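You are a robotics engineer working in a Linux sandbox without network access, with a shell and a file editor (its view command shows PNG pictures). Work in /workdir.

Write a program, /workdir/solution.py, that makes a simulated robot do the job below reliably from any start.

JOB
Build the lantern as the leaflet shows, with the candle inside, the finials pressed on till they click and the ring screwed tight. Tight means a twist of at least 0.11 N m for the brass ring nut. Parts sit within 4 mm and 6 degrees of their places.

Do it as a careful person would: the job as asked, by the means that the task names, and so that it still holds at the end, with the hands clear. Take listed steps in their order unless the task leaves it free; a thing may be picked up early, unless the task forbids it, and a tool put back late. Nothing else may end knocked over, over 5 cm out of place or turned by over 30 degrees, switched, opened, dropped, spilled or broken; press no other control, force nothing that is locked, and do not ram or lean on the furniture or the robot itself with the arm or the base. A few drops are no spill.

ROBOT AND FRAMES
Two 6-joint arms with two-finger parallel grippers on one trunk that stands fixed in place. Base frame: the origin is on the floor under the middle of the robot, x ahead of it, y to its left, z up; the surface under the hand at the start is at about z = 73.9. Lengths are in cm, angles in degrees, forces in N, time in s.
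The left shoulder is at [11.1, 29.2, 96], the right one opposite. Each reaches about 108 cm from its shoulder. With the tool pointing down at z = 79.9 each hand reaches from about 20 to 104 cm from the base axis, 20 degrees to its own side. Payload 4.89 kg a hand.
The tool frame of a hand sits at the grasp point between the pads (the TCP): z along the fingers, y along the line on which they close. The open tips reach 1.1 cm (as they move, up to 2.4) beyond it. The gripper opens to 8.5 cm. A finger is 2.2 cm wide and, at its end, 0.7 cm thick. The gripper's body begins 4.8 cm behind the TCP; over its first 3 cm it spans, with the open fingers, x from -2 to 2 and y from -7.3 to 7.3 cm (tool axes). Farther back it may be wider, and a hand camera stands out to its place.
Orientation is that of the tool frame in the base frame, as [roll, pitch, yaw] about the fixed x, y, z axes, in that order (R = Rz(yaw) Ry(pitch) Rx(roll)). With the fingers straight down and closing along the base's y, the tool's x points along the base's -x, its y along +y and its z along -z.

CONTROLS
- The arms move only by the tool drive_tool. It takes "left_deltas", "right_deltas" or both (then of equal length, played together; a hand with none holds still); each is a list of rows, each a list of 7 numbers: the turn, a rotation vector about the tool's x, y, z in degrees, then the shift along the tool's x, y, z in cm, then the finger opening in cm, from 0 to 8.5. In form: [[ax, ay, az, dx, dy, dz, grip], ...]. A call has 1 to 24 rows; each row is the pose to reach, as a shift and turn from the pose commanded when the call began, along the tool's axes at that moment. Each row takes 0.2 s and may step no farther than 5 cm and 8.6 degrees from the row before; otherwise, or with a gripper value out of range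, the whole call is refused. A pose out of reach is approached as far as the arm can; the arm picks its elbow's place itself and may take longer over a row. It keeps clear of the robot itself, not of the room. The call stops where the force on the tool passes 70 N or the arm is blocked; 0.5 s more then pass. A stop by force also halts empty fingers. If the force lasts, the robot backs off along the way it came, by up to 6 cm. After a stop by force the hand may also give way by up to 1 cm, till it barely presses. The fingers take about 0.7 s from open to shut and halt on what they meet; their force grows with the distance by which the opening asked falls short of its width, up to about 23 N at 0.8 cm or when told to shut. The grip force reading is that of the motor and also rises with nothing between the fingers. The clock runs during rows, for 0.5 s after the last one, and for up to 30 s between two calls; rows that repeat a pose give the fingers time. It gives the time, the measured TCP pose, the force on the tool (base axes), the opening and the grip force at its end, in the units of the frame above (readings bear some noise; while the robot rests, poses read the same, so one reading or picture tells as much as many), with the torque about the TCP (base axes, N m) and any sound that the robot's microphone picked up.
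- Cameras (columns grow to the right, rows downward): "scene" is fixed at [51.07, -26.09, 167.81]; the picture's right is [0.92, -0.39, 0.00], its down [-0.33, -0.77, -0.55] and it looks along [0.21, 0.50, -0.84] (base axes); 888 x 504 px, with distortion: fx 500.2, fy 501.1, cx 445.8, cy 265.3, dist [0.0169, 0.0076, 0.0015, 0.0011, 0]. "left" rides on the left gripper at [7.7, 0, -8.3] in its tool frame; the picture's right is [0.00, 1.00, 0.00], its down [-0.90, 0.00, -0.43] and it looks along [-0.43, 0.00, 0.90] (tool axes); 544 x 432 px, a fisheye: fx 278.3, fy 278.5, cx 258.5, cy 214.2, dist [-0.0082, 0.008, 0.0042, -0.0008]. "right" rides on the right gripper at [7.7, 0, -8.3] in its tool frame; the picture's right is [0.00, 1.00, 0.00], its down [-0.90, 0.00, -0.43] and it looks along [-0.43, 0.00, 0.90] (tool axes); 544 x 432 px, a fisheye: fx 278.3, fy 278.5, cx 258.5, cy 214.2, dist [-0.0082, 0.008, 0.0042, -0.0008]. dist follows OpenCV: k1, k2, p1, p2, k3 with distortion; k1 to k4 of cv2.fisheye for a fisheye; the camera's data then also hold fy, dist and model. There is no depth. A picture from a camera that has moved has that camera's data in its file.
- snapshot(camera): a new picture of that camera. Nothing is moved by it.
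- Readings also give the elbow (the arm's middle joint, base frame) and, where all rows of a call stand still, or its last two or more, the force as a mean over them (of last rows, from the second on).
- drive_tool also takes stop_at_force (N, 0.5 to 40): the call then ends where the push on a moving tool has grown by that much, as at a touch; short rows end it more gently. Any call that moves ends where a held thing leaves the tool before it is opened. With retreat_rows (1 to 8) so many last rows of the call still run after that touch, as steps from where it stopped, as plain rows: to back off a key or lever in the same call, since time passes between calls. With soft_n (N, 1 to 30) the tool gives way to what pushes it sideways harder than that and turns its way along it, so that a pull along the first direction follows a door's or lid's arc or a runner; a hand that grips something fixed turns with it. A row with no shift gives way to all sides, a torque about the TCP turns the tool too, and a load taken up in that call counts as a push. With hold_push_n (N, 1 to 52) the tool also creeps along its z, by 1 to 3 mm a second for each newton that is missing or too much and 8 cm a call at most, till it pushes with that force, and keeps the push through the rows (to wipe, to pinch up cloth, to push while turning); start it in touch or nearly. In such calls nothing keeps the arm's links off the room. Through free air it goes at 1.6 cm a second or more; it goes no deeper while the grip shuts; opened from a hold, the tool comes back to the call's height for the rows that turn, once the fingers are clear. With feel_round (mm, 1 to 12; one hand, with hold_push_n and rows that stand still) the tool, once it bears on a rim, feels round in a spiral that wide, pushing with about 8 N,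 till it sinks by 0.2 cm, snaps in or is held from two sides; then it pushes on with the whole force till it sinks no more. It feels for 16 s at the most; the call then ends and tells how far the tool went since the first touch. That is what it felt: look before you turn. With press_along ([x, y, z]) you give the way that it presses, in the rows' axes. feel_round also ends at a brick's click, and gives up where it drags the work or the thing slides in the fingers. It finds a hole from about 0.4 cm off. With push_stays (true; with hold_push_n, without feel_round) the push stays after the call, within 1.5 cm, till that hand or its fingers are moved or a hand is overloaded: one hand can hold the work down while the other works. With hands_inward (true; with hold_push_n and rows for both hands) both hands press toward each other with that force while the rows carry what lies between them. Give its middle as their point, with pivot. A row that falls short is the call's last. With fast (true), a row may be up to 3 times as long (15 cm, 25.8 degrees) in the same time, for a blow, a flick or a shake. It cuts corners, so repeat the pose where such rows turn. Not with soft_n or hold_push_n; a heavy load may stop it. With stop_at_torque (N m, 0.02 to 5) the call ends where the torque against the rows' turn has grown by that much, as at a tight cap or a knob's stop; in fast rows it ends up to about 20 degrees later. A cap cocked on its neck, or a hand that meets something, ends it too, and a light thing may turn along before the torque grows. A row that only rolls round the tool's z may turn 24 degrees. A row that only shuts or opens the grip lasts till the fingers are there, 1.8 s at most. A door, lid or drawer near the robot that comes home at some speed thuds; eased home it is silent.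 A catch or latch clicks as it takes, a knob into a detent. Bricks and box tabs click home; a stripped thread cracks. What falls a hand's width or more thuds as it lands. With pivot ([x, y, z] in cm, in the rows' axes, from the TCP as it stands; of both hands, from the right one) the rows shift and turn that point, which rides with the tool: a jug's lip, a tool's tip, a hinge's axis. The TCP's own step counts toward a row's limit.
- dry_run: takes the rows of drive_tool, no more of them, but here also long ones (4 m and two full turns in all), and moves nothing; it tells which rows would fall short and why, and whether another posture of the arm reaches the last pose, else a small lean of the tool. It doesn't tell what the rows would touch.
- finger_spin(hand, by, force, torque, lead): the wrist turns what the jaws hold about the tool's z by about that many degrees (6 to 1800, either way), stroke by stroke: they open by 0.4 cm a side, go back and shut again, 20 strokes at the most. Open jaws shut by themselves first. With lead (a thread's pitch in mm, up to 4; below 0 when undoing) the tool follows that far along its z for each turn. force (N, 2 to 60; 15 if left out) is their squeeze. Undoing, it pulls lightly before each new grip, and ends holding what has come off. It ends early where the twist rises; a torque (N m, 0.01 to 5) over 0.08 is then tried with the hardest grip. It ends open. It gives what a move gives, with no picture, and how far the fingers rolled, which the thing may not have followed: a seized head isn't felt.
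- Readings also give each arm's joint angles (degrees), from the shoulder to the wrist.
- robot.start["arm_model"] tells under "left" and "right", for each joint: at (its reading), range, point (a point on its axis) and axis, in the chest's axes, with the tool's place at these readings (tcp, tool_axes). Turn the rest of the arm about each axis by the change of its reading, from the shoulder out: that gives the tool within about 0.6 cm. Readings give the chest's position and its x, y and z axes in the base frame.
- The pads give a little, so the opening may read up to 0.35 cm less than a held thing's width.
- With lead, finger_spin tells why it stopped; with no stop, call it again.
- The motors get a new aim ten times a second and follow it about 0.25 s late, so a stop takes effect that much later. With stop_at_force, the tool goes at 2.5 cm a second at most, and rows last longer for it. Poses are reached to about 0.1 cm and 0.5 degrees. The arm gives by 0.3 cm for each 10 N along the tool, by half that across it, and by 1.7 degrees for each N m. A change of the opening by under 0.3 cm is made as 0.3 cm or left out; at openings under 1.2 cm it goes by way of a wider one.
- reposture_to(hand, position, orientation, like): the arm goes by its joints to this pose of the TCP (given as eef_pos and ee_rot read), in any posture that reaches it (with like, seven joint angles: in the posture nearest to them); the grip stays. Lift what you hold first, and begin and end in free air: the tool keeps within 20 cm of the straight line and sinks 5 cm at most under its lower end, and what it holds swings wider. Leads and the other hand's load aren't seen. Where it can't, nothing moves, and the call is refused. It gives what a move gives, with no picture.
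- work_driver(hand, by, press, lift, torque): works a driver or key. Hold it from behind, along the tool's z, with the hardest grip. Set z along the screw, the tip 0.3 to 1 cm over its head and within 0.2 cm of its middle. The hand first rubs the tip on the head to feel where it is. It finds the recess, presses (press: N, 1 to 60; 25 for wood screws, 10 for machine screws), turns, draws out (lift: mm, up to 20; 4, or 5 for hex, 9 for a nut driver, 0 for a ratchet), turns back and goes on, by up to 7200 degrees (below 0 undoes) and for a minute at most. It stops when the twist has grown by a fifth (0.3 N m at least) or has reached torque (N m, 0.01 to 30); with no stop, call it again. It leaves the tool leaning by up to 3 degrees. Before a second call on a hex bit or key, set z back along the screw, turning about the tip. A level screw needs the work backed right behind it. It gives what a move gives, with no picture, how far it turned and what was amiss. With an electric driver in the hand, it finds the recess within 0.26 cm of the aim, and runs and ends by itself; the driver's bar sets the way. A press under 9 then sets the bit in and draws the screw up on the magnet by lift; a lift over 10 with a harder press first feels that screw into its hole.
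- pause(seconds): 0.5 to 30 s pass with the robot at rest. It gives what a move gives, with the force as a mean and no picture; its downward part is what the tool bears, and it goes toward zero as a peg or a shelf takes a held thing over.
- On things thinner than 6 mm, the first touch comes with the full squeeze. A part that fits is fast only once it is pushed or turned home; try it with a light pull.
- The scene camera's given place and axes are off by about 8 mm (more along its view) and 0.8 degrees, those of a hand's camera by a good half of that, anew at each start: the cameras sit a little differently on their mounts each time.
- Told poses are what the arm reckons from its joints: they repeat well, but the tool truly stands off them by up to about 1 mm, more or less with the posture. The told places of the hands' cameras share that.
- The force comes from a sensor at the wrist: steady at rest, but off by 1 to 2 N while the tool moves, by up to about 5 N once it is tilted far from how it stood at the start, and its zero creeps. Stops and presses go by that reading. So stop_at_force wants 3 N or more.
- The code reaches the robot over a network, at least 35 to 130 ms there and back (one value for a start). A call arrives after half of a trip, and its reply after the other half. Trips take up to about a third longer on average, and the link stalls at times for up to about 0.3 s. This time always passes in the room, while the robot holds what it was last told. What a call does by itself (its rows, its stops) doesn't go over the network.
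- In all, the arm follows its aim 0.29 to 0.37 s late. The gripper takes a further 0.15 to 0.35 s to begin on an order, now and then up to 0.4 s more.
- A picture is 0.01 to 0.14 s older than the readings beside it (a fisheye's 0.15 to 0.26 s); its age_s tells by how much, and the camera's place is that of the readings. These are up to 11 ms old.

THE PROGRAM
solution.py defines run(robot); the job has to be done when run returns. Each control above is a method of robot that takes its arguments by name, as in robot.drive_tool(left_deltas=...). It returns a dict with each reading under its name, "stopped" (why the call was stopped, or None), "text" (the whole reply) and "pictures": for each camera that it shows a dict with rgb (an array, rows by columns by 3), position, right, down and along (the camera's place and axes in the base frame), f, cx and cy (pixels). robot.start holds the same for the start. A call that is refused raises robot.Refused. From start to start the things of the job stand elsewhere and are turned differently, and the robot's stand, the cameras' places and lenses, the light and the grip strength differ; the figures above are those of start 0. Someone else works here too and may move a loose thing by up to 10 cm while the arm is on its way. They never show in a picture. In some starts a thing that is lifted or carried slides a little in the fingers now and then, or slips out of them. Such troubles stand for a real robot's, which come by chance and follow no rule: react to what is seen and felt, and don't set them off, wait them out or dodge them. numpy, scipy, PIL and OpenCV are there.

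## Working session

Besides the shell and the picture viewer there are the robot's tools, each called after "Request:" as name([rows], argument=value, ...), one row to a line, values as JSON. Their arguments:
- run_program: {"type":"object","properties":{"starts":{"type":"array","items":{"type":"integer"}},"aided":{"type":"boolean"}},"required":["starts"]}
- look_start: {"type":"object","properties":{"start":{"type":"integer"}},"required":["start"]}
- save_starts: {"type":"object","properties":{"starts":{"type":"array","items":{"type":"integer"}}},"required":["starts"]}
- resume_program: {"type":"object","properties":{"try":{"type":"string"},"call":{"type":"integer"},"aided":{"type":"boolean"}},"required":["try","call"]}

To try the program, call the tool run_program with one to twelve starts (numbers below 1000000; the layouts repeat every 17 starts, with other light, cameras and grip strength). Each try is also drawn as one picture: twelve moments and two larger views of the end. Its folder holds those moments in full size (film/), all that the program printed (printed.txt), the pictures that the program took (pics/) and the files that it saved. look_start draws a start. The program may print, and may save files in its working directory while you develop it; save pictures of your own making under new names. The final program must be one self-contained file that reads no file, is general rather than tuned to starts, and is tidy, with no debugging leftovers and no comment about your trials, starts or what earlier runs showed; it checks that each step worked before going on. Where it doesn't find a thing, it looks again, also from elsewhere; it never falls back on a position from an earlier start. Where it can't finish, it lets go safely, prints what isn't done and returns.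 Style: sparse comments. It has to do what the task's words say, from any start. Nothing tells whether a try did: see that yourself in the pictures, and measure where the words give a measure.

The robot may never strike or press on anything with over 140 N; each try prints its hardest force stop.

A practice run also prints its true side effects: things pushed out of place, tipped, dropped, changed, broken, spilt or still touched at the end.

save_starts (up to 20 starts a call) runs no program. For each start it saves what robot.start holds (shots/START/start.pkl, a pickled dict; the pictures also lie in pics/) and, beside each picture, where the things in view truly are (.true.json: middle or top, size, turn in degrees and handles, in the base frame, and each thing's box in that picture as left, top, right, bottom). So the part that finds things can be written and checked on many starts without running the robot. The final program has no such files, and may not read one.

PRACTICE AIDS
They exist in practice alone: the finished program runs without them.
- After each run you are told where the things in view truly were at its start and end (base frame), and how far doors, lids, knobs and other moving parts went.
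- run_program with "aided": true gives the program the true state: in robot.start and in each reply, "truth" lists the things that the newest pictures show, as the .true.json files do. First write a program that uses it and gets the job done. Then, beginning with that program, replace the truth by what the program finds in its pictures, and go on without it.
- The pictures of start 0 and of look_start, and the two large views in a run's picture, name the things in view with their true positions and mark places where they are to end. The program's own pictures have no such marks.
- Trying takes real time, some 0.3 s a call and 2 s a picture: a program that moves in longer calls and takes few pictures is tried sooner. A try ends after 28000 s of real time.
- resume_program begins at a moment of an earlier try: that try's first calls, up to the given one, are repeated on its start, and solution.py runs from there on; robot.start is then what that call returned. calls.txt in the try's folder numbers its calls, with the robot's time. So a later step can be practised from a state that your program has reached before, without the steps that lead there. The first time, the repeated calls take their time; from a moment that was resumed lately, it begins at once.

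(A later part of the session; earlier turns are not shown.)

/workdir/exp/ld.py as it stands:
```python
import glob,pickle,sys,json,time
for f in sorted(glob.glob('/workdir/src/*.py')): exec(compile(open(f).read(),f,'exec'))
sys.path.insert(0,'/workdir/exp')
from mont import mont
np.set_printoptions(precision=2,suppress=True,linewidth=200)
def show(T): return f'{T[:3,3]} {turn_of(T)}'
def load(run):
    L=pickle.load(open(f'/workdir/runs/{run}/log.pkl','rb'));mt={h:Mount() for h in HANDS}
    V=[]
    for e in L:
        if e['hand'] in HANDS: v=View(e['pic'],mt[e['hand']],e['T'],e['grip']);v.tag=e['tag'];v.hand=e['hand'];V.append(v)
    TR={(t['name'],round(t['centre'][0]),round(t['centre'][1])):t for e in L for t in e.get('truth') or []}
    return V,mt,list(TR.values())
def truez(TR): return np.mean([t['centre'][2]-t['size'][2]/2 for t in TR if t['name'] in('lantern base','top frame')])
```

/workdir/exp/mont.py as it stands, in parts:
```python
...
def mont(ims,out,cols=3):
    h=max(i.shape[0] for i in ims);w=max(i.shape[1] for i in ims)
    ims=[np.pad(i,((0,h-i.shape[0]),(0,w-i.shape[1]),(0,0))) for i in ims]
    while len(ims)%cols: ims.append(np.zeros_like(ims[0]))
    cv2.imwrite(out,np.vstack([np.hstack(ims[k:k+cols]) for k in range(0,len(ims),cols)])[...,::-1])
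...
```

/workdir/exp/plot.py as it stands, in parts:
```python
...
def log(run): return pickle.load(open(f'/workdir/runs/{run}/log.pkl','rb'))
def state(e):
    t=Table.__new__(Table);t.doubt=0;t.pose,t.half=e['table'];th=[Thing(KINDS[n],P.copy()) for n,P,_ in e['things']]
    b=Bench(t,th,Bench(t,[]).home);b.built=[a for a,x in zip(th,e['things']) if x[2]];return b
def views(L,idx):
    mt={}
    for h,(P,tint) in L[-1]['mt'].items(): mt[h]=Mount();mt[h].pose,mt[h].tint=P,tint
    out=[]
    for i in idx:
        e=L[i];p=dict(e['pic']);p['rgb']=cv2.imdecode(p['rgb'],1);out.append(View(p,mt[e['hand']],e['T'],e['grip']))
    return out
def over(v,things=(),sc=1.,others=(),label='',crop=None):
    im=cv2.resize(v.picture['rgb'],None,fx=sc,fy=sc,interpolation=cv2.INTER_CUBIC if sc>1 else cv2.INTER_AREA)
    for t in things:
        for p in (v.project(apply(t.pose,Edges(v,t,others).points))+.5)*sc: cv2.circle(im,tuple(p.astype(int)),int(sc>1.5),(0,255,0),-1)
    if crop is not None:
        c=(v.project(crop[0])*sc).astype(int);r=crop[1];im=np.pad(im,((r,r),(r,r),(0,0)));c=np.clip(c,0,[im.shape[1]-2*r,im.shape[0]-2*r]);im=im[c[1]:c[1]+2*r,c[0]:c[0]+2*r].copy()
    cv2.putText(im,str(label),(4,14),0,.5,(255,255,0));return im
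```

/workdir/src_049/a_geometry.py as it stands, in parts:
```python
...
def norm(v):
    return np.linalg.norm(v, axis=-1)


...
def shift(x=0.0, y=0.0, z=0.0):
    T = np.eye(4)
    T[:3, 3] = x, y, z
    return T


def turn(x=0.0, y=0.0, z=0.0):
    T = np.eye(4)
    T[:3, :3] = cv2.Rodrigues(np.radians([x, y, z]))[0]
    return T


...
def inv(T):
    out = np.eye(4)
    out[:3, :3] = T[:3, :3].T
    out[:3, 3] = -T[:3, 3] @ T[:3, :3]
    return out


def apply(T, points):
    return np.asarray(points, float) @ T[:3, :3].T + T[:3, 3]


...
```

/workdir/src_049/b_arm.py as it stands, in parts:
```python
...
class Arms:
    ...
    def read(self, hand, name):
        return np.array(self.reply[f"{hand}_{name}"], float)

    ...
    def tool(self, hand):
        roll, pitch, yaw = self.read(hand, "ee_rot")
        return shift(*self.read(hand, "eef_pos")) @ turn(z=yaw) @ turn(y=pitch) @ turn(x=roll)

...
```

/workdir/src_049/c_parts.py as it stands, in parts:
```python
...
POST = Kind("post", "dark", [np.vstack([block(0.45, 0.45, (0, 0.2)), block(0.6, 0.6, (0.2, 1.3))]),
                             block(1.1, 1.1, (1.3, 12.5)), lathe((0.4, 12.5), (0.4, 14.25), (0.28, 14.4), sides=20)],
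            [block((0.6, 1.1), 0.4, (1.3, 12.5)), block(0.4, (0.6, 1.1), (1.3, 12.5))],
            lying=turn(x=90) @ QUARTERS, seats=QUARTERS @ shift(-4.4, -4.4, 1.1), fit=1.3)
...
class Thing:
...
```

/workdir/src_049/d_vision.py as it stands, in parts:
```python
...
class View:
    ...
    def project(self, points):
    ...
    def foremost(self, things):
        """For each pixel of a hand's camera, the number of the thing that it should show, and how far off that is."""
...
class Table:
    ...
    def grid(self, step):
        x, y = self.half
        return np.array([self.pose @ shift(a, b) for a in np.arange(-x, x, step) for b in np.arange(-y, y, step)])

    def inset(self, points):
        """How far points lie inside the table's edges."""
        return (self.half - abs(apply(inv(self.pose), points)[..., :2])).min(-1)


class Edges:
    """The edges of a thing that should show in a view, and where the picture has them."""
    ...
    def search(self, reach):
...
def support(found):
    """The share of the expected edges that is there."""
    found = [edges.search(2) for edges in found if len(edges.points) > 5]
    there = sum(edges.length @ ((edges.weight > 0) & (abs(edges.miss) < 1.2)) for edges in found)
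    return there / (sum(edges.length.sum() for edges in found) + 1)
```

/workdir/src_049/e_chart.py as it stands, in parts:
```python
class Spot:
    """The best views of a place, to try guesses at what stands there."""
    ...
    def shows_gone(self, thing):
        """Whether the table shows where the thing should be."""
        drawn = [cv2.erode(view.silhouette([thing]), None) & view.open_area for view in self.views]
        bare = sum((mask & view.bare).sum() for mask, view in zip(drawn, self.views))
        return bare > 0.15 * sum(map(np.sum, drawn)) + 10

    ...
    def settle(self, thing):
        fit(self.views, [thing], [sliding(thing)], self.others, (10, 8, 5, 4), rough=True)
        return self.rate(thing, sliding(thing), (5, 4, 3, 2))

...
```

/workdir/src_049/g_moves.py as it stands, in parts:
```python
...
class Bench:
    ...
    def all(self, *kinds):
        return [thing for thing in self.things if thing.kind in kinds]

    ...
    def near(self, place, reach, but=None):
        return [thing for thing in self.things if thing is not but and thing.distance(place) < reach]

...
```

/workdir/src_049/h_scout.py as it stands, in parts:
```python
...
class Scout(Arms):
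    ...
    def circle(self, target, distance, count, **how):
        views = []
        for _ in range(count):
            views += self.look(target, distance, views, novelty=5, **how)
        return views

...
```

```bash
cd /workdir && grep -n "^class Play" -A40 src/d_vision.py; grep -n "^def fit" -A45 src/d_vision.py; grep -n "^def support" -A12 src/d_vision.py; cat > exp/t59.py <<'E'
exec(open('/workdir/exp/plot.py').read())
L=log('049_start228');v,=views(L,[77]);(k,g),=L[77]['load'].values()
b=state(L[77]);t=b.things[k];res=[]
for z in np.arange(0.5,3,0.1):
  t.pose=v.tool@shift(z=z)@inv(g);e=Edges(v,t,[])
  for x in np.arange(-1,1.01,0.1):
    for a in range(-15,16,3):
        t.pose=v.tool@shift(x,0,2)@turn(y=a)@shift(z=z-2)@inv(g);res.append((support([e]),z,x,a,t.pose))
res.sort(key=lambda r:-r[0]);ims=[]
for r in res[:12]: print(np.round(r[:4],2),(inv(v.tool)@r[4])[:3,3].round(2))
for r in [res[0],res[3]]+[next(r for r in res if abs(r[1]-z)<.01 and abs(r[2])<.01 and (r[3]==0 or f)) for z,f in((2.1,0),(2.1,1),(1.6,0),(1.6,1))]:
    print(np.round(r[:4],2));t.pose=r[4];ims.append(over(v,[t],4,label=str(np.round(r[:4],2)),crop=(apply(v.tool,[0,0,3]),260)))
mont(ims,'v/a.png',3)
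E
python exp/t59.py
```

```text
224:class Play:
225-    """Things, or a camera's mount, that may shift and turn together in a frame, by about these cm and degrees."""
226-
227-    def __init__(self, movers, spread, frame=None):
228-        self.movers, self.spread, self.total = movers, np.array(spread) + 1e-4, np.zeros(6)
229-        self.frame = shift(*movers[0].centre) if frame is None else frame
230-
231-    def rates(self, edges):
232-        if edges.view.mount in self.movers:
233-            return -edges.rates(edges.view.pose)
234-        return edges.rates(self.frame) if edges.thing in self.movers else np.zeros((len(edges.points), 6))
235-
236-    def move(self, step):
237-        self.total += step
238-        for mover in self.movers:
239-            mover.pose = self.frame @ shift(*step[:3]) @ turn(*step[3:]) @ inv(self.frame) @ mover.pose
240-
241-
242-def sliding(*things):
243-    return Play(things, [1, 1, 0, 0, 0, 0 if things[0].kind.twins is ALL_ROUND and things[0].pose[2, 2] > 0.99 else 20])
244-
245-
246-def fit(views, things, plays, others=(), reaches=(5, 3, 2, 2), rough=False):
247-    """Moves what has play till the things' edges lie on those in the pictures; gives how well each thing's do.
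248-
249-    A rough fit goes by the outlines against the table alone."""
250-    prior = np.hstack([play.spread for play in plays]) ** -2.0
251-    for count, reach in enumerate(reaches):
252-        if count % 2 == 0:
253-            masks = [view.silhouette({*things, *others}) if rough else None for view in views]
254-            found = [Edges(view, thing, others, mask) for view, mask in zip(views, masks) for thing in things]
255-        found = [edges.search(reach) for edges in found if len(edges.points) > 5]
256-        if not found:
257-            break
258-        rates = np.vstack([np.hstack([play.rates(edges) for play in plays]) for edges in found])
259-        miss, weight = np.hstack([e.miss for e in found]), np.hstack([e.weight for e in found])
260-        total, step = np.hstack([play.total for play in plays]), np.zeros(len(prior))
261-        for scale in reach * np.array([0.6, 0.45, 0.35, 0.3, 0.25, 0.25]):
262-            trusted = rates.T * (weight / (1 + ((miss - rates @ step) / scale) ** 2) ** 2)
263-            step = np.linalg.solve(trusted @ rates + np.diag(prior), trusted @ miss - prior * total)
264-        for play, part in zip(plays, step.reshape(-1, 6)):
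246:def fit(views, things, plays, others=(), reaches=(5, 3, 2, 2), rough=False):
247-    """Moves what has play till the things' edges lie on those in the pictures; gives how well each thing's do.
248-
249-    A rough fit goes by the outlines against the table alone."""
250-    prior = np.hstack([play.spread for play in plays]) ** -2.0
251-    for count, reach in enumerate(reaches):
252-        if count % 2 == 0:
253-            masks = [view.silhouette({*things, *others}) if rough else None for view in views]
254-            found = [Edges(view, thing, others, mask) for view, mask in zip(views, masks) for thing in things]
255-        found = [edges.search(reach) for edges in found if len(edges.points) > 5]
256-        if not found:
257-            break
258-        rates = np.vstack([np.hstack([play.rates(edges) for play in plays]) for edges in found])
259-        miss, weight = np.hstack([e.miss for e in found]), np.hstack([e.weight for e in found])
260-        total, step = np.hstack([play.total for play in plays]), np.zeros(len(prior))
261-        for scale in reach * np.array([0.6, 0.45, 0.35, 0.3, 0.25, 0.25]):
262-            trusted = rates.T * (weight / (1 + ((miss - rates @ step) / scale) ** 2) ** 2)
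263-            step = np.linalg.solve(trusted @ rates + np.diag(prior), trusted @ miss - prior * total)
264-        for play, part in zip(plays, step.reshape(-1, 6)):
265-            play.move(part)
266-    return [support([edges for edges in found if edges.thing is thing]) for thing in things]
267-
268-
269-def support(found):
270-    """The share of the expected edges that is there."""
271-    found = [edges.search(2) for edges in found if len(edges.points) > 5]
272-    there = sum(edges.length @ ((edges.weight > 0) & (abs(edges.miss) < 1.2)) for edges in found)
273-    return there / (sum(edges.length.sum() for edges in found) + 1)
269:def support(found):
270-    """The share of the expected edges that is there."""
271-    found = [edges.search(2) for edges in found if len(edges.points) > 5]
272-    there = sum(edges.length @ ((edges.weight > 0) & (abs(edges.miss) < 1.2)) for edges in found)
273-    return there / (sum(edges.length.sum() for edges in found) + 1)
[ 0.83  2.2  -0.6   0.  ] [-0.6  0.   6.6]
[ 0.82  2.   -0.5   0.  ] [-0.5  0.   6.4]
[ 0.82  1.7  -0.5   3.  ] [-0.29  0.    6.09]
[ 0.82  1.9  -0.2  -3.  ] [-0.43  0.    6.29]
[ 0.82  1.9  -1.    9.  ] [-0.33  0.    6.25]
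[ 0.81  1.9  -0.4   0.  ] [-0.4  0.   6.3]
[ 0.81  2.   -0.3  -3.  ] [-0.53  0.    6.39]
[ 0.81  2.1  -0.5   0.  ] [-0.5  0.   6.5]
[ 0.8  1.9 -0.6  3. ] [-0.37  0.    6.29]
[ 0.8  2.  -0.7  3. ] [-0.47  0.    6.39]
[ 0.8  1.8 -0.6  3. ] [-0.38  0.    6.19]
[ 0.8  2.1 -0.9  6. ] [-0.43  0.    6.48]
[ 0.83  2.2  -0.6   0.  ]
[ 0.82  1.9  -0.2  -3.  ]
[ 0.34  2.1  -0.    0.  ]
[ 0.66  2.1  -0.   -6.  ]
[ 0.44  1.6  -0.    0.  ]
[ 0.44  1.6  -0.    0.  ]
```

View /workdir/v/a.png

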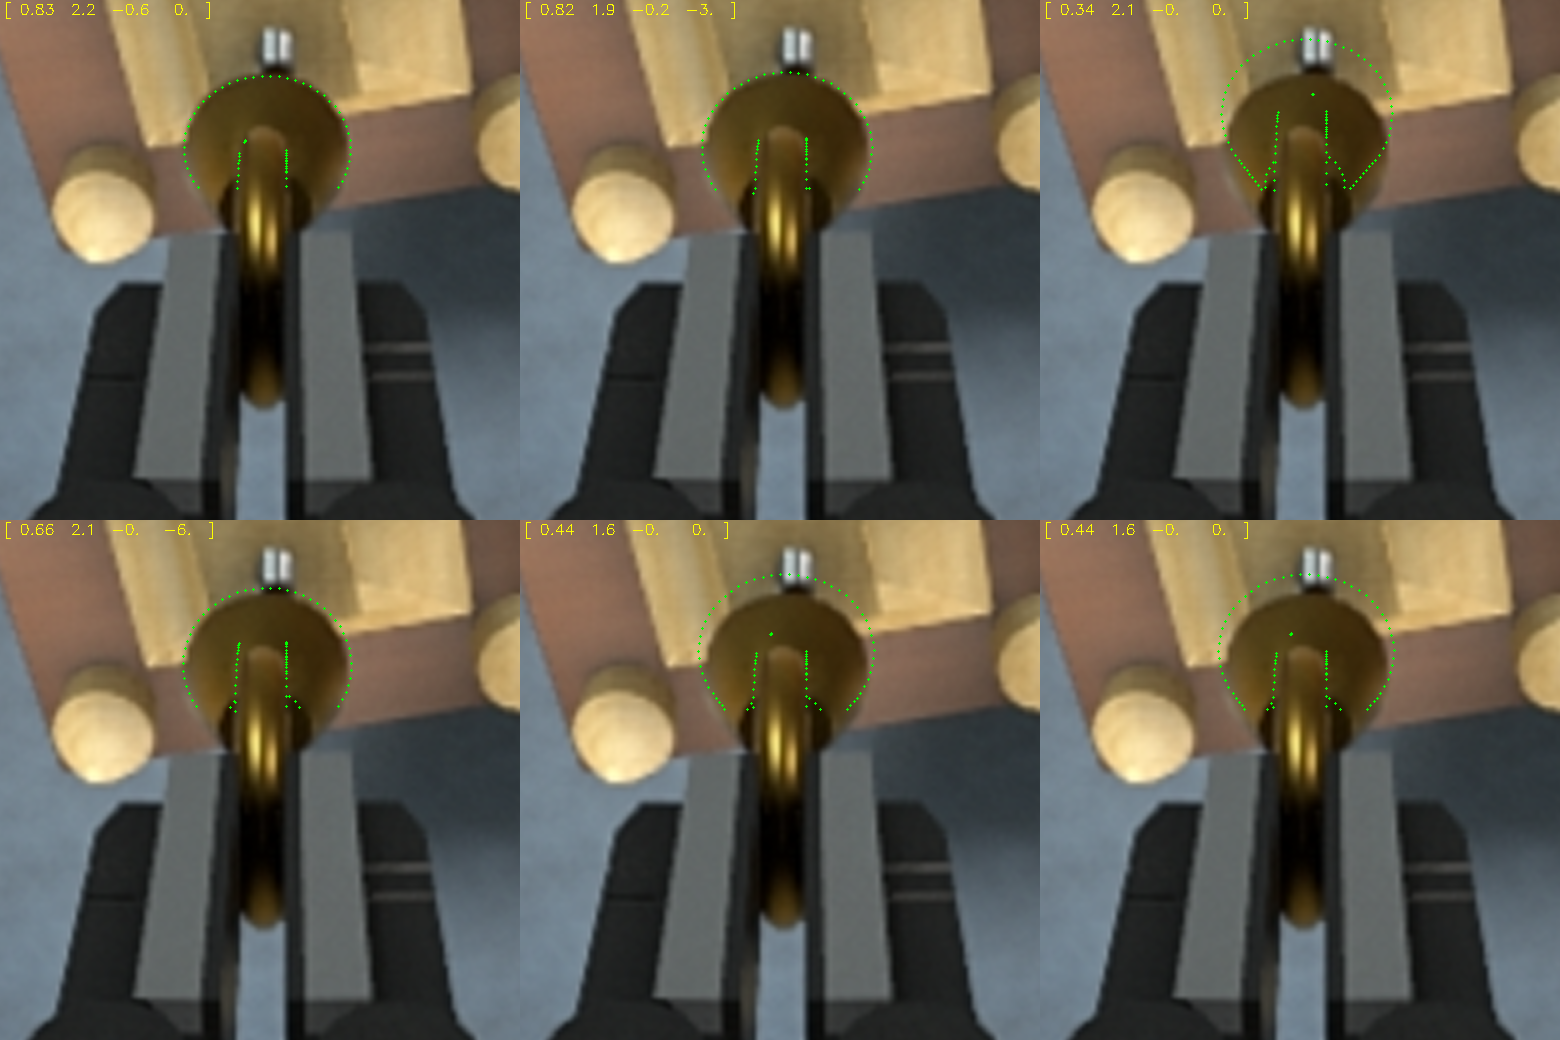

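```bash
cd /workdir && cat > exp/t60.py <<'E'
exec(open('/workdir/exp/plot.py').read())
L=log('049_start224');ims=[];idx=(84,90,92,98,116,117)
for i,v in zip(idx,views(L,idx)):
    b=state(L[98 if i in(90,92) else i]);t=min(b.all(POST),key=lambda t:norm(t.centre-[76,23,75]))
    if i in (84,98,116):
        s=Spot([v],t.centre,b.near(t.centre,15,t));g=Thing(POST,t.pose);m=s.settle(g);print(i,m,g.centre-t.centre,s.shows_gone(g))
    ims.append(over(v,[t],2,label=f'{i}',crop=(t.centre,260)))
mont(ims,'v/a.png',3)
E
python exp/t60.py; grep -n "^class Spot" -A95 src/e_chart.py
```

```text
84 0 [-0.06 -0.02 -0.  ] True
98 0 [-0.08 -0.12 -0.  ] True
116 0.569306689924983 [ 1.24 -1.4  -0.  ] False
3:class Spot:
4-    """The best views of a place, to try guesses at what stands there."""
5-
6-    def __init__(self, views, place, others):
7-        def worth(view):
8-            hidden = any(other.hides(view.eye, place[None])[0] for other in others)
9-            return norm(view.eye - place) + angle(view.eye - place, UP) / 2 + 100 * hidden
10-
11-        self.views = sorted((view for view in views if view.shows(view.project(place + block(1.5, 1.5, 0))).any()),
12-                            key=worth)[:6]
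13-        self.others, self.free = list(others), [view.open_area & ~view.silhouette(others) for view in self.views]
14-
15-    def shows_gone(self, thing):
16-        """Whether the table shows where the thing should be."""
17-        drawn = [cv2.erode(view.silhouette([thing]), None) & view.open_area for view in self.views]
18-        bare = sum((mask & view.bare).sum() for mask, view in zip(drawn, self.views))
19-        return bare > 0.15 * sum(map(np.sum, drawn)) + 10
20-
21-    def rate(self, thing, play, reaches=(6, 4, 3, 2, 2)):
22-        """Fits a guess and tells how well its edges and its silhouette suit."""
23-        edges, = fit(self.views, [thing], [play], self.others, reaches)
24-        return 0 if self.shows_gone(thing) else 0.7 * edges + 0.3 * self.judge(thing)
25-
26-    def settle(self, thing):
27-        fit(self.views, [thing], [sliding(thing)], self.others, (10, 8, 5, 4), rough=True)
28-        return self.rate(thing, sliding(thing), (5, 4, 3, 2))
29-
30-    def identify(self, chart, window, kinds):
31-        """The likeliest thing that rests in a window of the chart, and how well it suits."""
32-        found = [(0, None)]
33-        for kind in kinds:
34-            for rest in range(len(kind.rests)):
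35-                if guesses := chart.guesses(kind, rest, window)[:6]:
36-                    thing = max(guesses, key=self.judge)
37-                    fit(self.views, [thing], [sliding(thing)], self.others, (5, 3), rough=True)
38-                    found.append((self.judge(thing) - 0.05 * thing.upset, thing))
39-        return max(found, key=lambda pair: pair[0])
40-
41-    def judge(self, thing):
42-        """How well its silhouette covers what is not table there, less for a wrong hue."""
43-        both, either, colours = 0, 1, [np.ones((1, 3))]
44-        for view, free in zip(self.views, self.free):
45-            drawn, rim = view.silhouette([thing]), 2 * int(view.picture["f"] / norm(view.eye - thing.centre)) + 1
46-            seen = cv2.dilate(drawn, np.ones((rim, rim), np.uint8)) & free & ~view.bare
47-            both += cv2.countNonZero(seen & drawn)
48-            either += cv2.countNonZero(seen | drawn & free) + 1
49-            colours.append(view.balanced[cv2.erode(seen & drawn, np.ones((2, 2), np.uint8)) > 0])
50-        colours = np.vstack(colours) + 0.002
51-        hue = np.median(np.log(colours[:, :2] / colours[:, 1:]), axis=0)
52-        return both / either - 0.4 * max(norm(hue - HUES[thing.kind.colour]) - 0.2, 0) + self.bore_sign(thing)
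53-
54-    def bore_sign(self, thing):
55-        """How much darker than its rim a finial's bore is, where it should show."""
56-        probes, total, weights = apply(thing.pose, lathe((0.15, 0), (0.75, 0), sides=8)), 0, 0.5
57-        for view in self.views if thing.kind is FINIAL else ():
58-            pixels = view.project(probes)
59-            bore, rim = np.median(np.log(sample(view.balanced, pixels)[:, 0] + 0.003).reshape(2, -1), axis=1)
60-            facing = np.clip((angle(view.eye - thing.centre, thing.pose[:3, 2]) - 110) / 20, 0, 1)
61-            weight = view.shows(pixels).all() * facing
62-            total, weights = total + weight * np.clip(rim - bore - 0.4, -0.4, 0.6), weights + weight
63-        return total / weights
64-
65-
66-class Chart:
67-    """The table from above: where no view sees the blue top."""
68-    CELL = 0.25
69-
70-    def __init__(self, views, table, known=()):
71-        self.table, (x, y) = table, table.half
72-        cells = np.dstack(np.mgrid[-x:x:self.CELL, -y:y:self.CELL])
73-        self.points = apply(table.pose, np.pad(cells, ((0, 0), (0, 0), (0, 1))))
74-        seen = covered = np.zeros(cells.shape[:2])
75-        for view in views:
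76-            pixels = view.project(self.points + 0.7 * UP)
77-            free = view.open_area & ~cv2.dilate(view.silhouette(known), np.ones((7, 7), np.uint8))
78-            steep = np.clip((60 - angle(view.eye - self.points, UP)) / 15, 0, 1)
79-            weight = sample(free, pixels, cv2.INTER_NEAREST) * steep
80-            seen, covered = seen + weight, covered + weight * ~view.on_table(pixels)
81-        self.covered = ((covered / (seen + 0.02)) ** 3 * (table.inset(self.points) > 0.6)).astype(np.float32)
82-        self.unseen = seen < 0.5
83-        for thing in known:
84-            self.explain(thing)
85-
86-    @staticmethod
87-    @functools.cache
88-    def stencils(kind, rest):
89-        shape, pose = kind.shape, kind.rests[rest]
90-        half = int((shape.radius + 1.5) / Chart.CELL)
91-        cells = np.dstack([*np.mgrid[-half:half + 1, -half:half + 1] * Chart.CELL, np.zeros((2 * half + 1,) * 2)])
92-        yaws = np.arange(0, 360 if rest else 360 / len(kind.twins), 3.0 if shape.radius > 6 else 15.0)
93-        out = []
94-        for T in turns(2, yaws) @ shift(*-apply(pose, shape.centre)[:2]) @ pose:
95-            mask = paint(cells.shape[:2], Thing(kind, T), lambda points: points[:, 1::-1] / Chart.CELL + half)
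96-            band = abs(ndimage.distance_transform_edt(1 - mask) - 2.5) < 2
97-            if kind is LEAFLET:
98-                mask, band = (part * (apply(inv(T), cells)[..., 0] < 6) for part in (mask, band))
```

View /workdir/v/a.png

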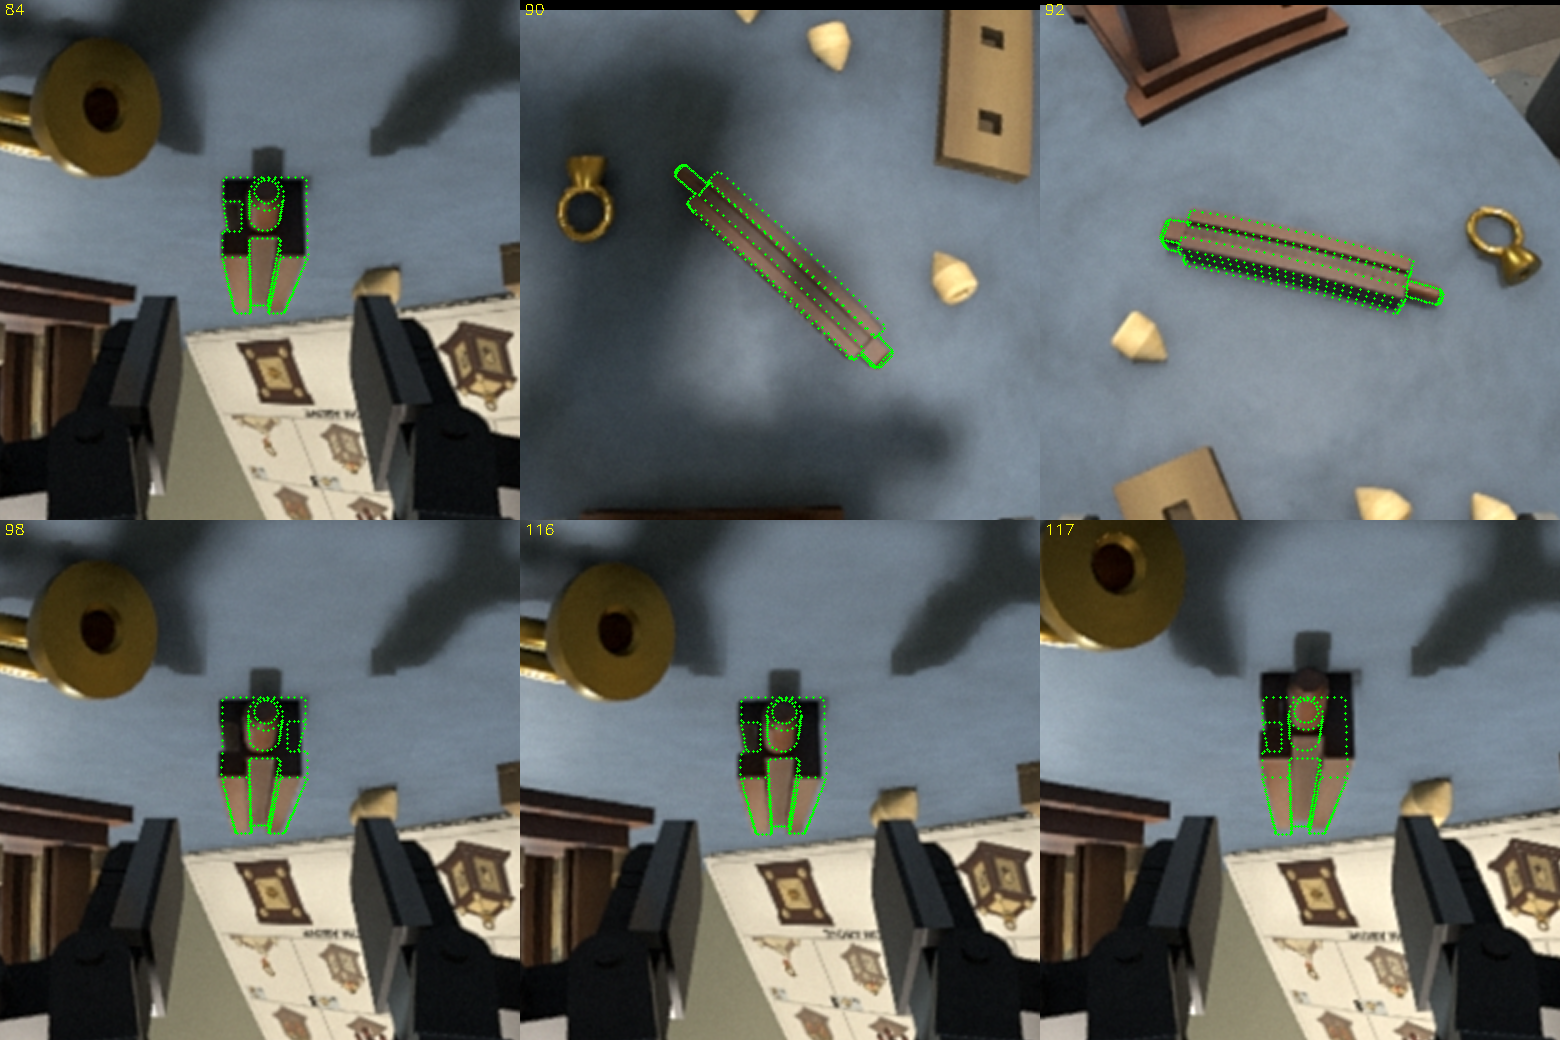

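```bash
cd /workdir && sed -n 1,222p src/d_vision.py
```

```text
# ---------------------------------------------------------------- seeing

TABLE_HEIGHT = 74.0  # a first guess; the survey measures it


class Mount:
    """How a camera truly sits against its told place, and the table's tint in it."""

    def __init__(self):
        self.pose, self.tint = np.eye(4), None


class View:
    def __init__(self, picture, mount, tool=None, opening=WIDE_OPEN):
        self.picture, self.mount, self.tool, self.opening = picture, mount, tool, opening
        u, _, vt = np.linalg.svd(np.c_[picture["right"], picture["down"], picture["along"]])
        self.told = shift(*picture["position"])
        self.told[:3, :3] = u @ vt
        light = cv2.GaussianBlur((picture["rgb"] / np.float32(255)) ** 2.2, (0, 0), 0.6)
        red, blue = light[..., 0], light[..., 2]
        bluish = (blue > 1.13 * red) & (blue > 0.05)
        if mount.tint is None and bluish.mean() > 0.03:
            mount.tint = np.median(light[bluish] / blue[bluish, None], axis=0)
        self.balanced = light / (np.float32([0.6, 0.75, 1]) if mount.tint is None else mount.tint)
        bare = abs(np.log((self.balanced[..., 0] + 0.003) / (blue + 0.002))) < 0.4
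        self.bare = ndimage.binary_dilation(ndimage.binary_opening(bare)).astype(np.uint8)

    @property
    def pose(self):
        return self.told @ self.mount.pose

    @property
    def eye(self):
        return self.pose[:3, 3]

    def project(self, points):
        picture, local = self.picture, apply(inv(self.pose), points)
        k, flat, depth = picture.get("dist", np.zeros(5)), local[..., :2], local[..., 2:]
        if picture.get("model") == "fisheye":
            t = np.arctan2(norm(flat)[..., None], depth)
            s = np.minimum(t * t, 3.0)
            flat = unit(flat) * t * (1 + s * (k[0] + s * (k[1] + s * (k[2] + s * k[3]))))
        else:
            flat = flat / np.maximum(depth, 0.1)
            s = np.minimum(norm(flat)[..., None] ** 2, 3.0)
            skew = np.array([k[3], k[2]])
            flat = flat * (1 + s * (k[0] + s * (k[1] + s * k[4])) + 2 * (flat @ skew)[..., None]) + s * skew
        return flat * [picture["f"], picture.get("fy", picture["f"])] + [picture["cx"], picture["cy"]]

    def open_area(self):
        """Pixels that show neither the picture's rim nor the robot."""
        area = np.zeros(self.bare.shape, np.uint8)
        area[5:-5, 5:-5] = 1
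        if self.tool is not None:
            rows, columns = np.indices(area.shape)
            area[np.hypot(columns - self.picture["cx"], rows - self.picture["cy"]) > 1.1 * self.picture["f"]] = 0
            for solid in fingers(*[round(self.opening, 1)] * 2).solids:
                self.mark(area, apply(self.tool, solid.corners), 0)
        return area

    def mark(self, area, corners, value):
        hull = cv2.convexHull(self.project((corners[:, None] + corners) / 2).reshape(-1, 2).astype(np.int32))
        cv2.fillConvexPoly(area, hull, value)
        cv2.polylines(area, [hull], True, value, 8)

    def shows(self, pixels):
        return sample(self.open_area, pixels, cv2.INTER_NEAREST) > 0

    def on_table(self, pixels):
        return sample(self.bare, pixels, cv2.INTER_NEAREST) > 0

    def coloured(self, colour):
        """Pixels that may show a thing of this colour."""
        light = cv2.GaussianBlur(self.balanced, (0, 0), 1) + 0.002
        red, yellow = np.log(light[..., 0] / light[..., 1]), np.log(light[..., 1] / light[..., 2])
        if colour == "dark":
            return np.uint8(red > np.maximum(yellow + 0.04, 0.4))
        return np.uint8((yellow > np.maximum(red, 0.62 * HUES[colour][1])) | (self.picture["rgb"][..., 0] > 245))

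    def foremost(self, things):
        """For each pixel of a hand's camera, the number of the thing that it should show, and how far off that is."""
        picture, (high, wide) = self.picture, self.bare.shape
        lens = np.array([[picture["f"], 0, picture["cx"]], [0, picture["fy"], picture["cy"]], [0, 0, 1]])
        pixels = np.dstack(np.meshgrid(np.arange(0.5, wide, 2), np.arange(0.5, high, 2)))
        flat = cv2.fisheye.undistortPoints(pixels.reshape(-1, 1, 2), lens, np.array(picture["dist"], float))[:, 0]
        ends = apply(self.pose, 150 * unit(np.c_[flat, np.ones(len(flat))]))
        depths = 150 * np.float32([thing.entry(self.eye, ends).reshape(pixels.shape[:2]) for thing in things])
        numbers = np.where(depths.min(0) < 150, depths.argmin(0), -1)
        return [image.repeat(2, 0).repeat(2, 1) for image in (numbers, depths.min(0))]

    def silhouette(self, things):
        mask = np.zeros_like(self.bare)
        for thing in things:
            if not thing.hides(self.eye, apply(self.pose, [-200 * UP]))[0]:
                mask |= paint(mask.shape, thing, self.project, self.eye)
        return mask


def paint(size, thing, project, eye=None):
    """The silhouette of a thing as seen from the eye, or from far above."""
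    shape, eye = thing.kind.shape, apply(inv(thing.pose), thing.centre + 1000 * UP if eye is None else eye)
    mask, through = np.zeros(size, np.uint8), shape.cuts if thing.kind in (FRAME, PANEL) else []
    for piece in shape.solids + through:
        rim = project(apply(thing.pose, piece.contour(eye)))
        cv2.fillPoly(mask, [(rim * 16).astype(np.int32)], int(piece not in through), shift=4)
    return mask


def sample(image, pixels, how=cv2.INTER_LINEAR):
    flat = pixels.reshape(-1, 2).astype(np.float32)
    rows = np.pad(flat, ((0, 256 - len(flat) % 256), (0, 0))).reshape(-1, 256, 2)
    values = cv2.remap(image, rows, None, how, borderMode=cv2.BORDER_REPLICATE).reshape(-1, *image.shape[2:])
    return values[:len(flat)].reshape(pixels.shape[:-1] + image.shape[2:])


class Table:
    """The blue top. Its x runs away from the robot, and walls stand at its far side and its left end.

    The doubt is how much nearer they may be than they seem."""

    def __init__(self, views, height):
        cells = np.dstack([*np.mgrid[10:170:0.5, -150:150:0.5], np.full((320, 600), height)])
        votes = 0
        for view in views:
            pixels = view.project(cells)
            plain = (angle(view.eye - cells, UP) < 68) & (sample(view.balanced, pixels)[..., 0] > 0.015)
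            votes = votes + view.shows(pixels) * plain * np.where(view.on_table(pixels), 3, -1)
        labels, count = ndimage.label(ndimage.binary_closing(ndimage.binary_opening(votes > 0, iterations=3),
                                                             iterations=5))
        if not count:
            raise Failed("the table is not in sight")
        top = ndimage.binary_fill_holes(labels == 1 + np.bincount(labels.ravel())[1:].argmax())
        rim = cells[top & ~ndimage.binary_erosion(top)]

        def straightness(yaw):
            x, y, _ = apply(turn(z=-yaw), rim).T
            return sum((np.bincount((v - v.min()).astype(int)) ** 2).sum() for v in (x, y))

        way = turn(z=max(np.arange(-45, 45, 0.25), key=straightness))
        way = max(way @ QUARTERS, key=lambda T: np.ptp(rim @ T[:3, 1]) + rim.mean(0) @ T[:3, 0])
        low, high = np.percentile(apply(inv(way), rim), (3, 97), axis=0)
        self.pose, self.half, self.doubt = way @ shift(*(low + high) / 2), (high - low)[:2] / 2, 0.0

    @property
    def height(self):
        return self.pose[2, 3]

    def walls(self, pad=0.0):
        x, y = self.half
        clouds = [block((x, x + 50), 200, 150), block(200, (y, y + 50), 150)]
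        return Boxes.around(clouds, pad + self.doubt).at(self.pose)

    def boxes(self, pad=0.0):
        return Boxes.around([block(*self.half + 2, (-70, 0))], pad).at(self.pose) + self.walls(max(pad, 0))

    def grid(self, step):
        x, y = self.half
        return np.array([self.pose @ shift(a, b) for a in np.arange(-x, x, step) for b in np.arange(-y, y, step)])

    def inset(self, points):
        """How far points lie inside the table's edges."""
        return (self.half - abs(apply(inv(self.pose), points)[..., :2])).min(-1)


class Edges:
    """The edges of a thing that should show in a view, and where the picture has them."""

    def __init__(self, view, thing, others=(), silhouette=None):
        self.view, self.thing, self.silhouette = view, thing, silhouette
        points, steps = thing.kind.shape.outline(apply(inv(thing.pose), view.eye))
        world = apply(thing.pose, points)
        use = np.flatnonzero(view.shows(view.project(world)))
        for other in others:
            if other is not thing:
                use = use[~other.hides(view.eye, world[use])]
        self.points, self.steps = points[use], steps[use]

    def search(self, reach):
        view, pose = self.view, self.thing.pose
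        self.world = apply(pose, self.points)
        self.pixels = view.project(self.world)
        along = (view.project(apply(pose, self.points + self.steps / 100)) - self.pixels) * 100
        self.across, self.length = unit(along)[:, ::-1] * [1, -1], np.minimum(norm(along) / 3, 1)
        offsets = np.arange(-reach - 1, reach + 1.1, 0.5)
        probes = self.pixels[:, None] + self.across[:, None] * offsets[:, None]
        profile = np.maximum(sample(view.balanced, probes, cv2.INTER_CUBIC), 0)
        change = profile[:, 2:] - profile[:, :-2]
        slope = norm(change * [0.6, 0.8, 1]) * 116 / (profile.mean((1, 2))[:, None] + 0.003) ** 0.545
        if self.silhouette is not None:
            outer = sample(self.silhouette, self.pixels + 3 * self.across, cv2.INTER_NEAREST) == 0
            bare = ndimage.gaussian_filter1d(view.on_table(probes) * 100.0, 2)
            slope = (bare[:, 2:] - bare[:, :-2]) * outer[:, None]
        elif self.thing.kind in ROUND:
            # Shading and shadows mislead on round things; their hue against the table does not.
            glare = np.maximum(profile @ [0.25, 0, -0.25], 0).max(1)[:, None, None]
            hue = ndimage.gaussian_filter1d(np.log(profile + glare + 0.003) @ [-0.5, -0.5, 1], 1)
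            backed = view.on_table(self.pixels + self.across * (reach + 2))
            slope[backed] = 190 * (hue[:, 2:] - hue[:, :-2])[backed] - 6
        middle = slope[:, 1:-1]
        peaks = (middle >= slope[:, 2:]) & (middle > slope[:, :-2]) & (middle > 6)
        merit = np.sqrt(peaks * abs(middle)) * np.exp(-(offsets[2:-2] / reach) ** 2)
        best = merit.argmax(1)
        before, peak, after = (slope[np.arange(len(best)), best + k] for k in range(3))
        bend = np.minimum(before - 2 * peak + after, -1e-6)
        self.miss = offsets[best + 2] + np.clip(0.25 * (before - after) / bend, -1, 1)
        self.weight = self.length * peaks.any(1) * np.minimum(peak / 25, 1) ** 2
        return self

    def keep_moving(self, ways):
        """Keeps the edges that tell of a shift along one of these ways."""
        telling = abs(self.search(2).rates(np.eye(4))[:, :3] @ ways.T).max(1) > 2
        self.points, self.steps = self.points[telling], self.steps[telling]

    def rates(self, frame):
        """Pixels across the edges for each cm and degree that the thing moves in a frame."""
        probes = self.view.project(self.world[:, None] + np.eye(3) / 1000) - self.pixels[:, None]
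        slope = (probes * self.across[:, None]).sum(-1) * 1000
        return np.c_[slope @ frame[:3, :3], np.radians(np.cross(self.world - frame[:3, 3], slope)) @ frame[:3, :3]]
```

```bash
cd /workdir && nproc && cat > exp/t61.py <<'E'
exec(open('/workdir/exp/plot.py').read())
import glob,multiprocessing as mp
bins=np.array([0,.001,.002,.003,.004,.005,.006,.008,.01,.015,.02,.04,9])
def one(run):
    L=log(run);idx=[i for i,e in enumerate(L) if e['tag'] in('pick','insert','confirm')][::2];A=np.zeros(len(bins)-1);B=A.copy();C=A.copy();worst=[]
    for i,v in zip(idx,views(L,idx)):
        b=state(L[i]);near=[t for t in b.things if norm(t.centre-v.eye)<45 and b.things.index(t) not in [k for k,g in L[i]['load'].values()]]
        blue=v.balanced[...,2]
        if not near: continue
        num,dep=v.foremost(near)
        dark=cv2.erode(np.uint8(np.isin(num,[k for k,t in enumerate(near) if t.kind.colour=='dark'])),np.ones((7,7),np.uint8))&v.open_area
        top=np.zeros_like(v.bare);g=b.table.grid(1.)[:,:3,3];g=g[(norm(g-v.eye)<45)&(b.table.inset(g)>2)]
        for p in v.project(g).astype(int): cv2.circle(top,tuple(p),6,1,-1)
        top=top&v.open_area&~cv2.dilate(np.uint8(num>=0),np.ones((9,9),np.uint8))&cv2.erode(v.open_area,np.ones((25,25),np.uint8))
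        A+=np.histogram(blue[(top&v.bare)>0],bins)[0];B+=np.histogram(blue[(dark&v.bare)>0],bins)[0];C+=np.histogram(blue[dark>0],bins)[0]
    return run,A,B,C
with mp.Pool(4) as P:
    np.set_printoptions(linewidth=200,suppress=True);print(bins)
    for run,A,B,C in P.imap(one,[r[5:] for r in sorted(glob.glob('runs/04[69]_*'))]):
        print(run[-3:],'table',(A/A.sum()*1e4).astype(int)[:-1],'darkbare',(B/C.sum()*1e4).astype(int))
E
python exp/t61.py
```

```text
2
[0.   0.   0.   0.   0.   0.01 0.01 0.01 0.01 0.01 0.02 0.04 9.  ]
017 table [  0   0   0   0   0   1   5  11  53  99 294] darkbare [  0   0   0   0   0   0   0   0   5   7  24 312]
056 table [  0   0   0   1   1   1   4   5  10  25 280] darkbare [0 0 0 0 0 0 0 0 0 0 0 9]
206 table [  0   0   0   0   0   1   4   8  34  93 487] darkbare [ 0  0  0  0  0  0  2  0  0  0 27  7]
208 table [  0   0   0   0   0   0   1   2  47  88 726] darkbare [0 0 0 0 0 0 0 0 0 2 6 4]
209 table [  0   0   1   4   2   2   4  17 102 129 559] darkbare [ 0  1  0  0  0  0  0  0  0  0 22  0]
210 table [  0   0   0   0   0   0   1   2  11  47 397] darkbare [ 0  0  0  1  1  1  1  1  1  1  4 32]
211 table [  0   0   0   0   0   0   5   4   8  18 456] darkbare [ 0  0  0  0  0  0  1  1  2  1 19  5]
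212 table [  0   0   1   1   2   3  13  24 131 166 840] darkbare [0 0 0 0 0 0 0 0 0 0 0 0]
213 table [  0   0   0   0   0   0   0   0   3   9 203] darkbare [0 0 0 0 0 0 1 3 0 0 0 2]
214 table [  0   0   0   0   0   0   2   4  21  46 326] darkbare [1 0 0 0 0 0 1 0 1 1 2 9]
215 table [  0   0   0   0   0   0   2   3  15  51 319] darkbare [0 0 0 0 0 0 0 0 0 0 1 1]
216 table [  0   0   0   0   0   0   4   8  65  98 384] darkbare [ 0  0  1  2  1  0  0  0  0  0  0 20]
221 table [  0   0   0   0   0   0   1   1  32  91 560] darkbare [0 0 2 0 1 0 1 0 0 0 1 1]
222 table [  0   0   0   0   0   0   2   3  11  13 200] darkbare [0 0 0 0 0 0 0 0 0 0 0 5]
223 table [  0   0   1   1   2   2   8  14 108 126 617] darkbare [ 0  0  0  0  0  0  0  0  0  0 18  4]
224 table [   0    0    0    0    1    1    6    9   49  182 1141] darkbare [ 1  2  2  2  1  0  1  0  0  0  3 11]
225 table [  0   5   0   0   0   1   2   3  15  40 320] darkbare [ 0  0  0  0  0  0  0  0  0  0  1 13]
226 table [  0   0   0   0   0   0   0   4  18  32 303] darkbare [ 0  0  0  0  0  0  0  0  0  0  0 24]
227 table [  0   0   0   0   0   0   1   2  16  36 379] darkbare [0 0 0 0 0 0 0 0 0 0 5 5]
228 table [  0   0   0   0   1   1   6  13  63 118 496] darkbare [0 0 0 0 0 0 0 0 0 0 3 3]
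229 table [  0   0   0   0   0   0   0   1   6  17 251] darkbare [0 0 0 0 0 0 0 0 0 0 0 1]
230 table [  0   0   0   0   0   0   0   0   6  19 222] darkbare [1 1 0 0 0 0 1 5 7 0 1 7]
231 table [  0   0   0   0   0   0   2   4  19  14 111] darkbare [0 0 0 0 0 0 0 0 0 0 1 2]
232 table [  0   0   0   0   0   0   2   4  39 107 483] darkbare [0 0 0 0 0 0 0 0 0 0 0 0]
```

```bash
cd /workdir && cat > exp/t62.py <<'E'
import glob,re,sys,collections
rows=collections.defaultdict(list)
for f in sorted(glob.glob('runs/0*/printed.txt')):
    if int(f[5:8])<int(sys.argv[1]): continue
    for blk in open(f).read().split('\nMOVE ')[1:]:
        head=blk.split('\n')[0];kind=re.search(r'c\d+ (.*?) (left|right)',head)[1]
        g=re.findall(r'grip \[([^\]]*)\]',blk)
        if g:
            v=[float(x) for x in g[0].split()];rows[kind].append((f[5:-12],v,len(g),re.findall(r'Setback: (.{0,30})',blk)[:1],re.search(r'lean (\S+)',head)[1],'relay' in head,[float(x) for x in re.findall(r'at_forc4 STOP d\[[^\]]*? ([-0-9.]+) *\]',blk)][:5]))
for k,r in rows.items():
    print(k,len(r),collections.Counter(x[2] for x in r).most_common())
    for x in r:
        if (max(map(abs,x[1]))>.55 and k=='ring nut') or x[2]>2: print('   ',*x)
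E
python exp/t62.py 36; grep -n "shunned" src/*.py
```

```text
candle 66 [(1, 66)]
post 269 [(1, 261), (2, 4), (4, 1), (5, 1), (28, 1), (6, 1)]
    036_start18 [-0.11, 0.05, 0.29] 4 [] 35/50 False [1.53, 1.5, 1.51, 0.21]
    039_start102 [-0.01, -0.01, -0.1] 5 [] 0/0 False [1.78, 1.75, 1.7, 1.77, 0.5]
    049_start224 [0.05, -0.02, -0.39] 28 ['a part slipped out of the fing'] 10/10 False [4.01, 2.1, 2.13, 2.12, 1.51]
    049_start225 [0.44, 0.01, -0.38] 6 [] 15/75 True [1.42, 2.0, 1.42, 1.46, 1.34]
panel 273 [(1, 258), (2, 7), (3, 4), (4, 2), (14, 1), (9, 1)]
    036_start18 [0.02, 0.05, -0.08] 3 [] 0/0 False [2.41, 2.31, 0.46]
    036_start18 [-0.53, 0.04, 1.72] 3 ['no top frame is found that can'] 16/16 False [9.69, 9.6]
    036_start20 [-0.25, 0.02, 0.25] 14 ['the panel does not go in.'] 30/60 True [2.36, 2.29, 2.33, 2.33, 2.34]
    036_start20 [-0.18, 0.03, 0.2] 4 [] 30/60 True [2.1, 2.18, 2.18]
    036_start22 [0.31, 0.05, 2.48] 9 [] 8/8 False [8.9, 1.13, 1.13, 1.47, 0.72]
    036_start24 [-0.11, 0.01, 0.02] 4 [] 9/0 True [2.31, 2.33, 2.35, 0.39]
    039_start105 [-0.05, 0.04, 0.04] 3 ['the right arm fell short.'] 8/8 False [2.25, 0.24]
    041_start47 [-0.03, 0.1, -0.03] 3 [] 60/30 True [2.45, 2.42, 0.39]
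top frame 64 [(1, 64)]
finial 257 [(1, 255), (4, 1), (2, 1)]
    049_start226 [0.1, 0.0, 0.01] 4 [] 42/72 False [1.13, 0.64, 1.03, 0.63, 1.0]
roof 63 [(1, 63)]
ring nut 62 [(1, 60), (2, 1), (14, 1)]
    044_start200 [-0.0, -0.01, 0.7] 2 [] 0/0 False [0.62, 0.5]
    049_start228 [0.0, -0.0, 1.0] 14 ['the ring nut does not go in.'] 0/0 False [1.26, 1.26, 1.23, 1.26, 1.24]
src/g_moves.py:98:        self.table, self.things, self.built, self.shunned = table, things, [], []
src/g_moves.py:185:        return sum(3.0 for move in self.shunned if move.hand == hand and move.hold is hold
src/i_build.py:298:            self.bench.shunned.append(move)
src/i_build.py:303:                self.bench.shunned.pop()  # the grip was not to blame
```

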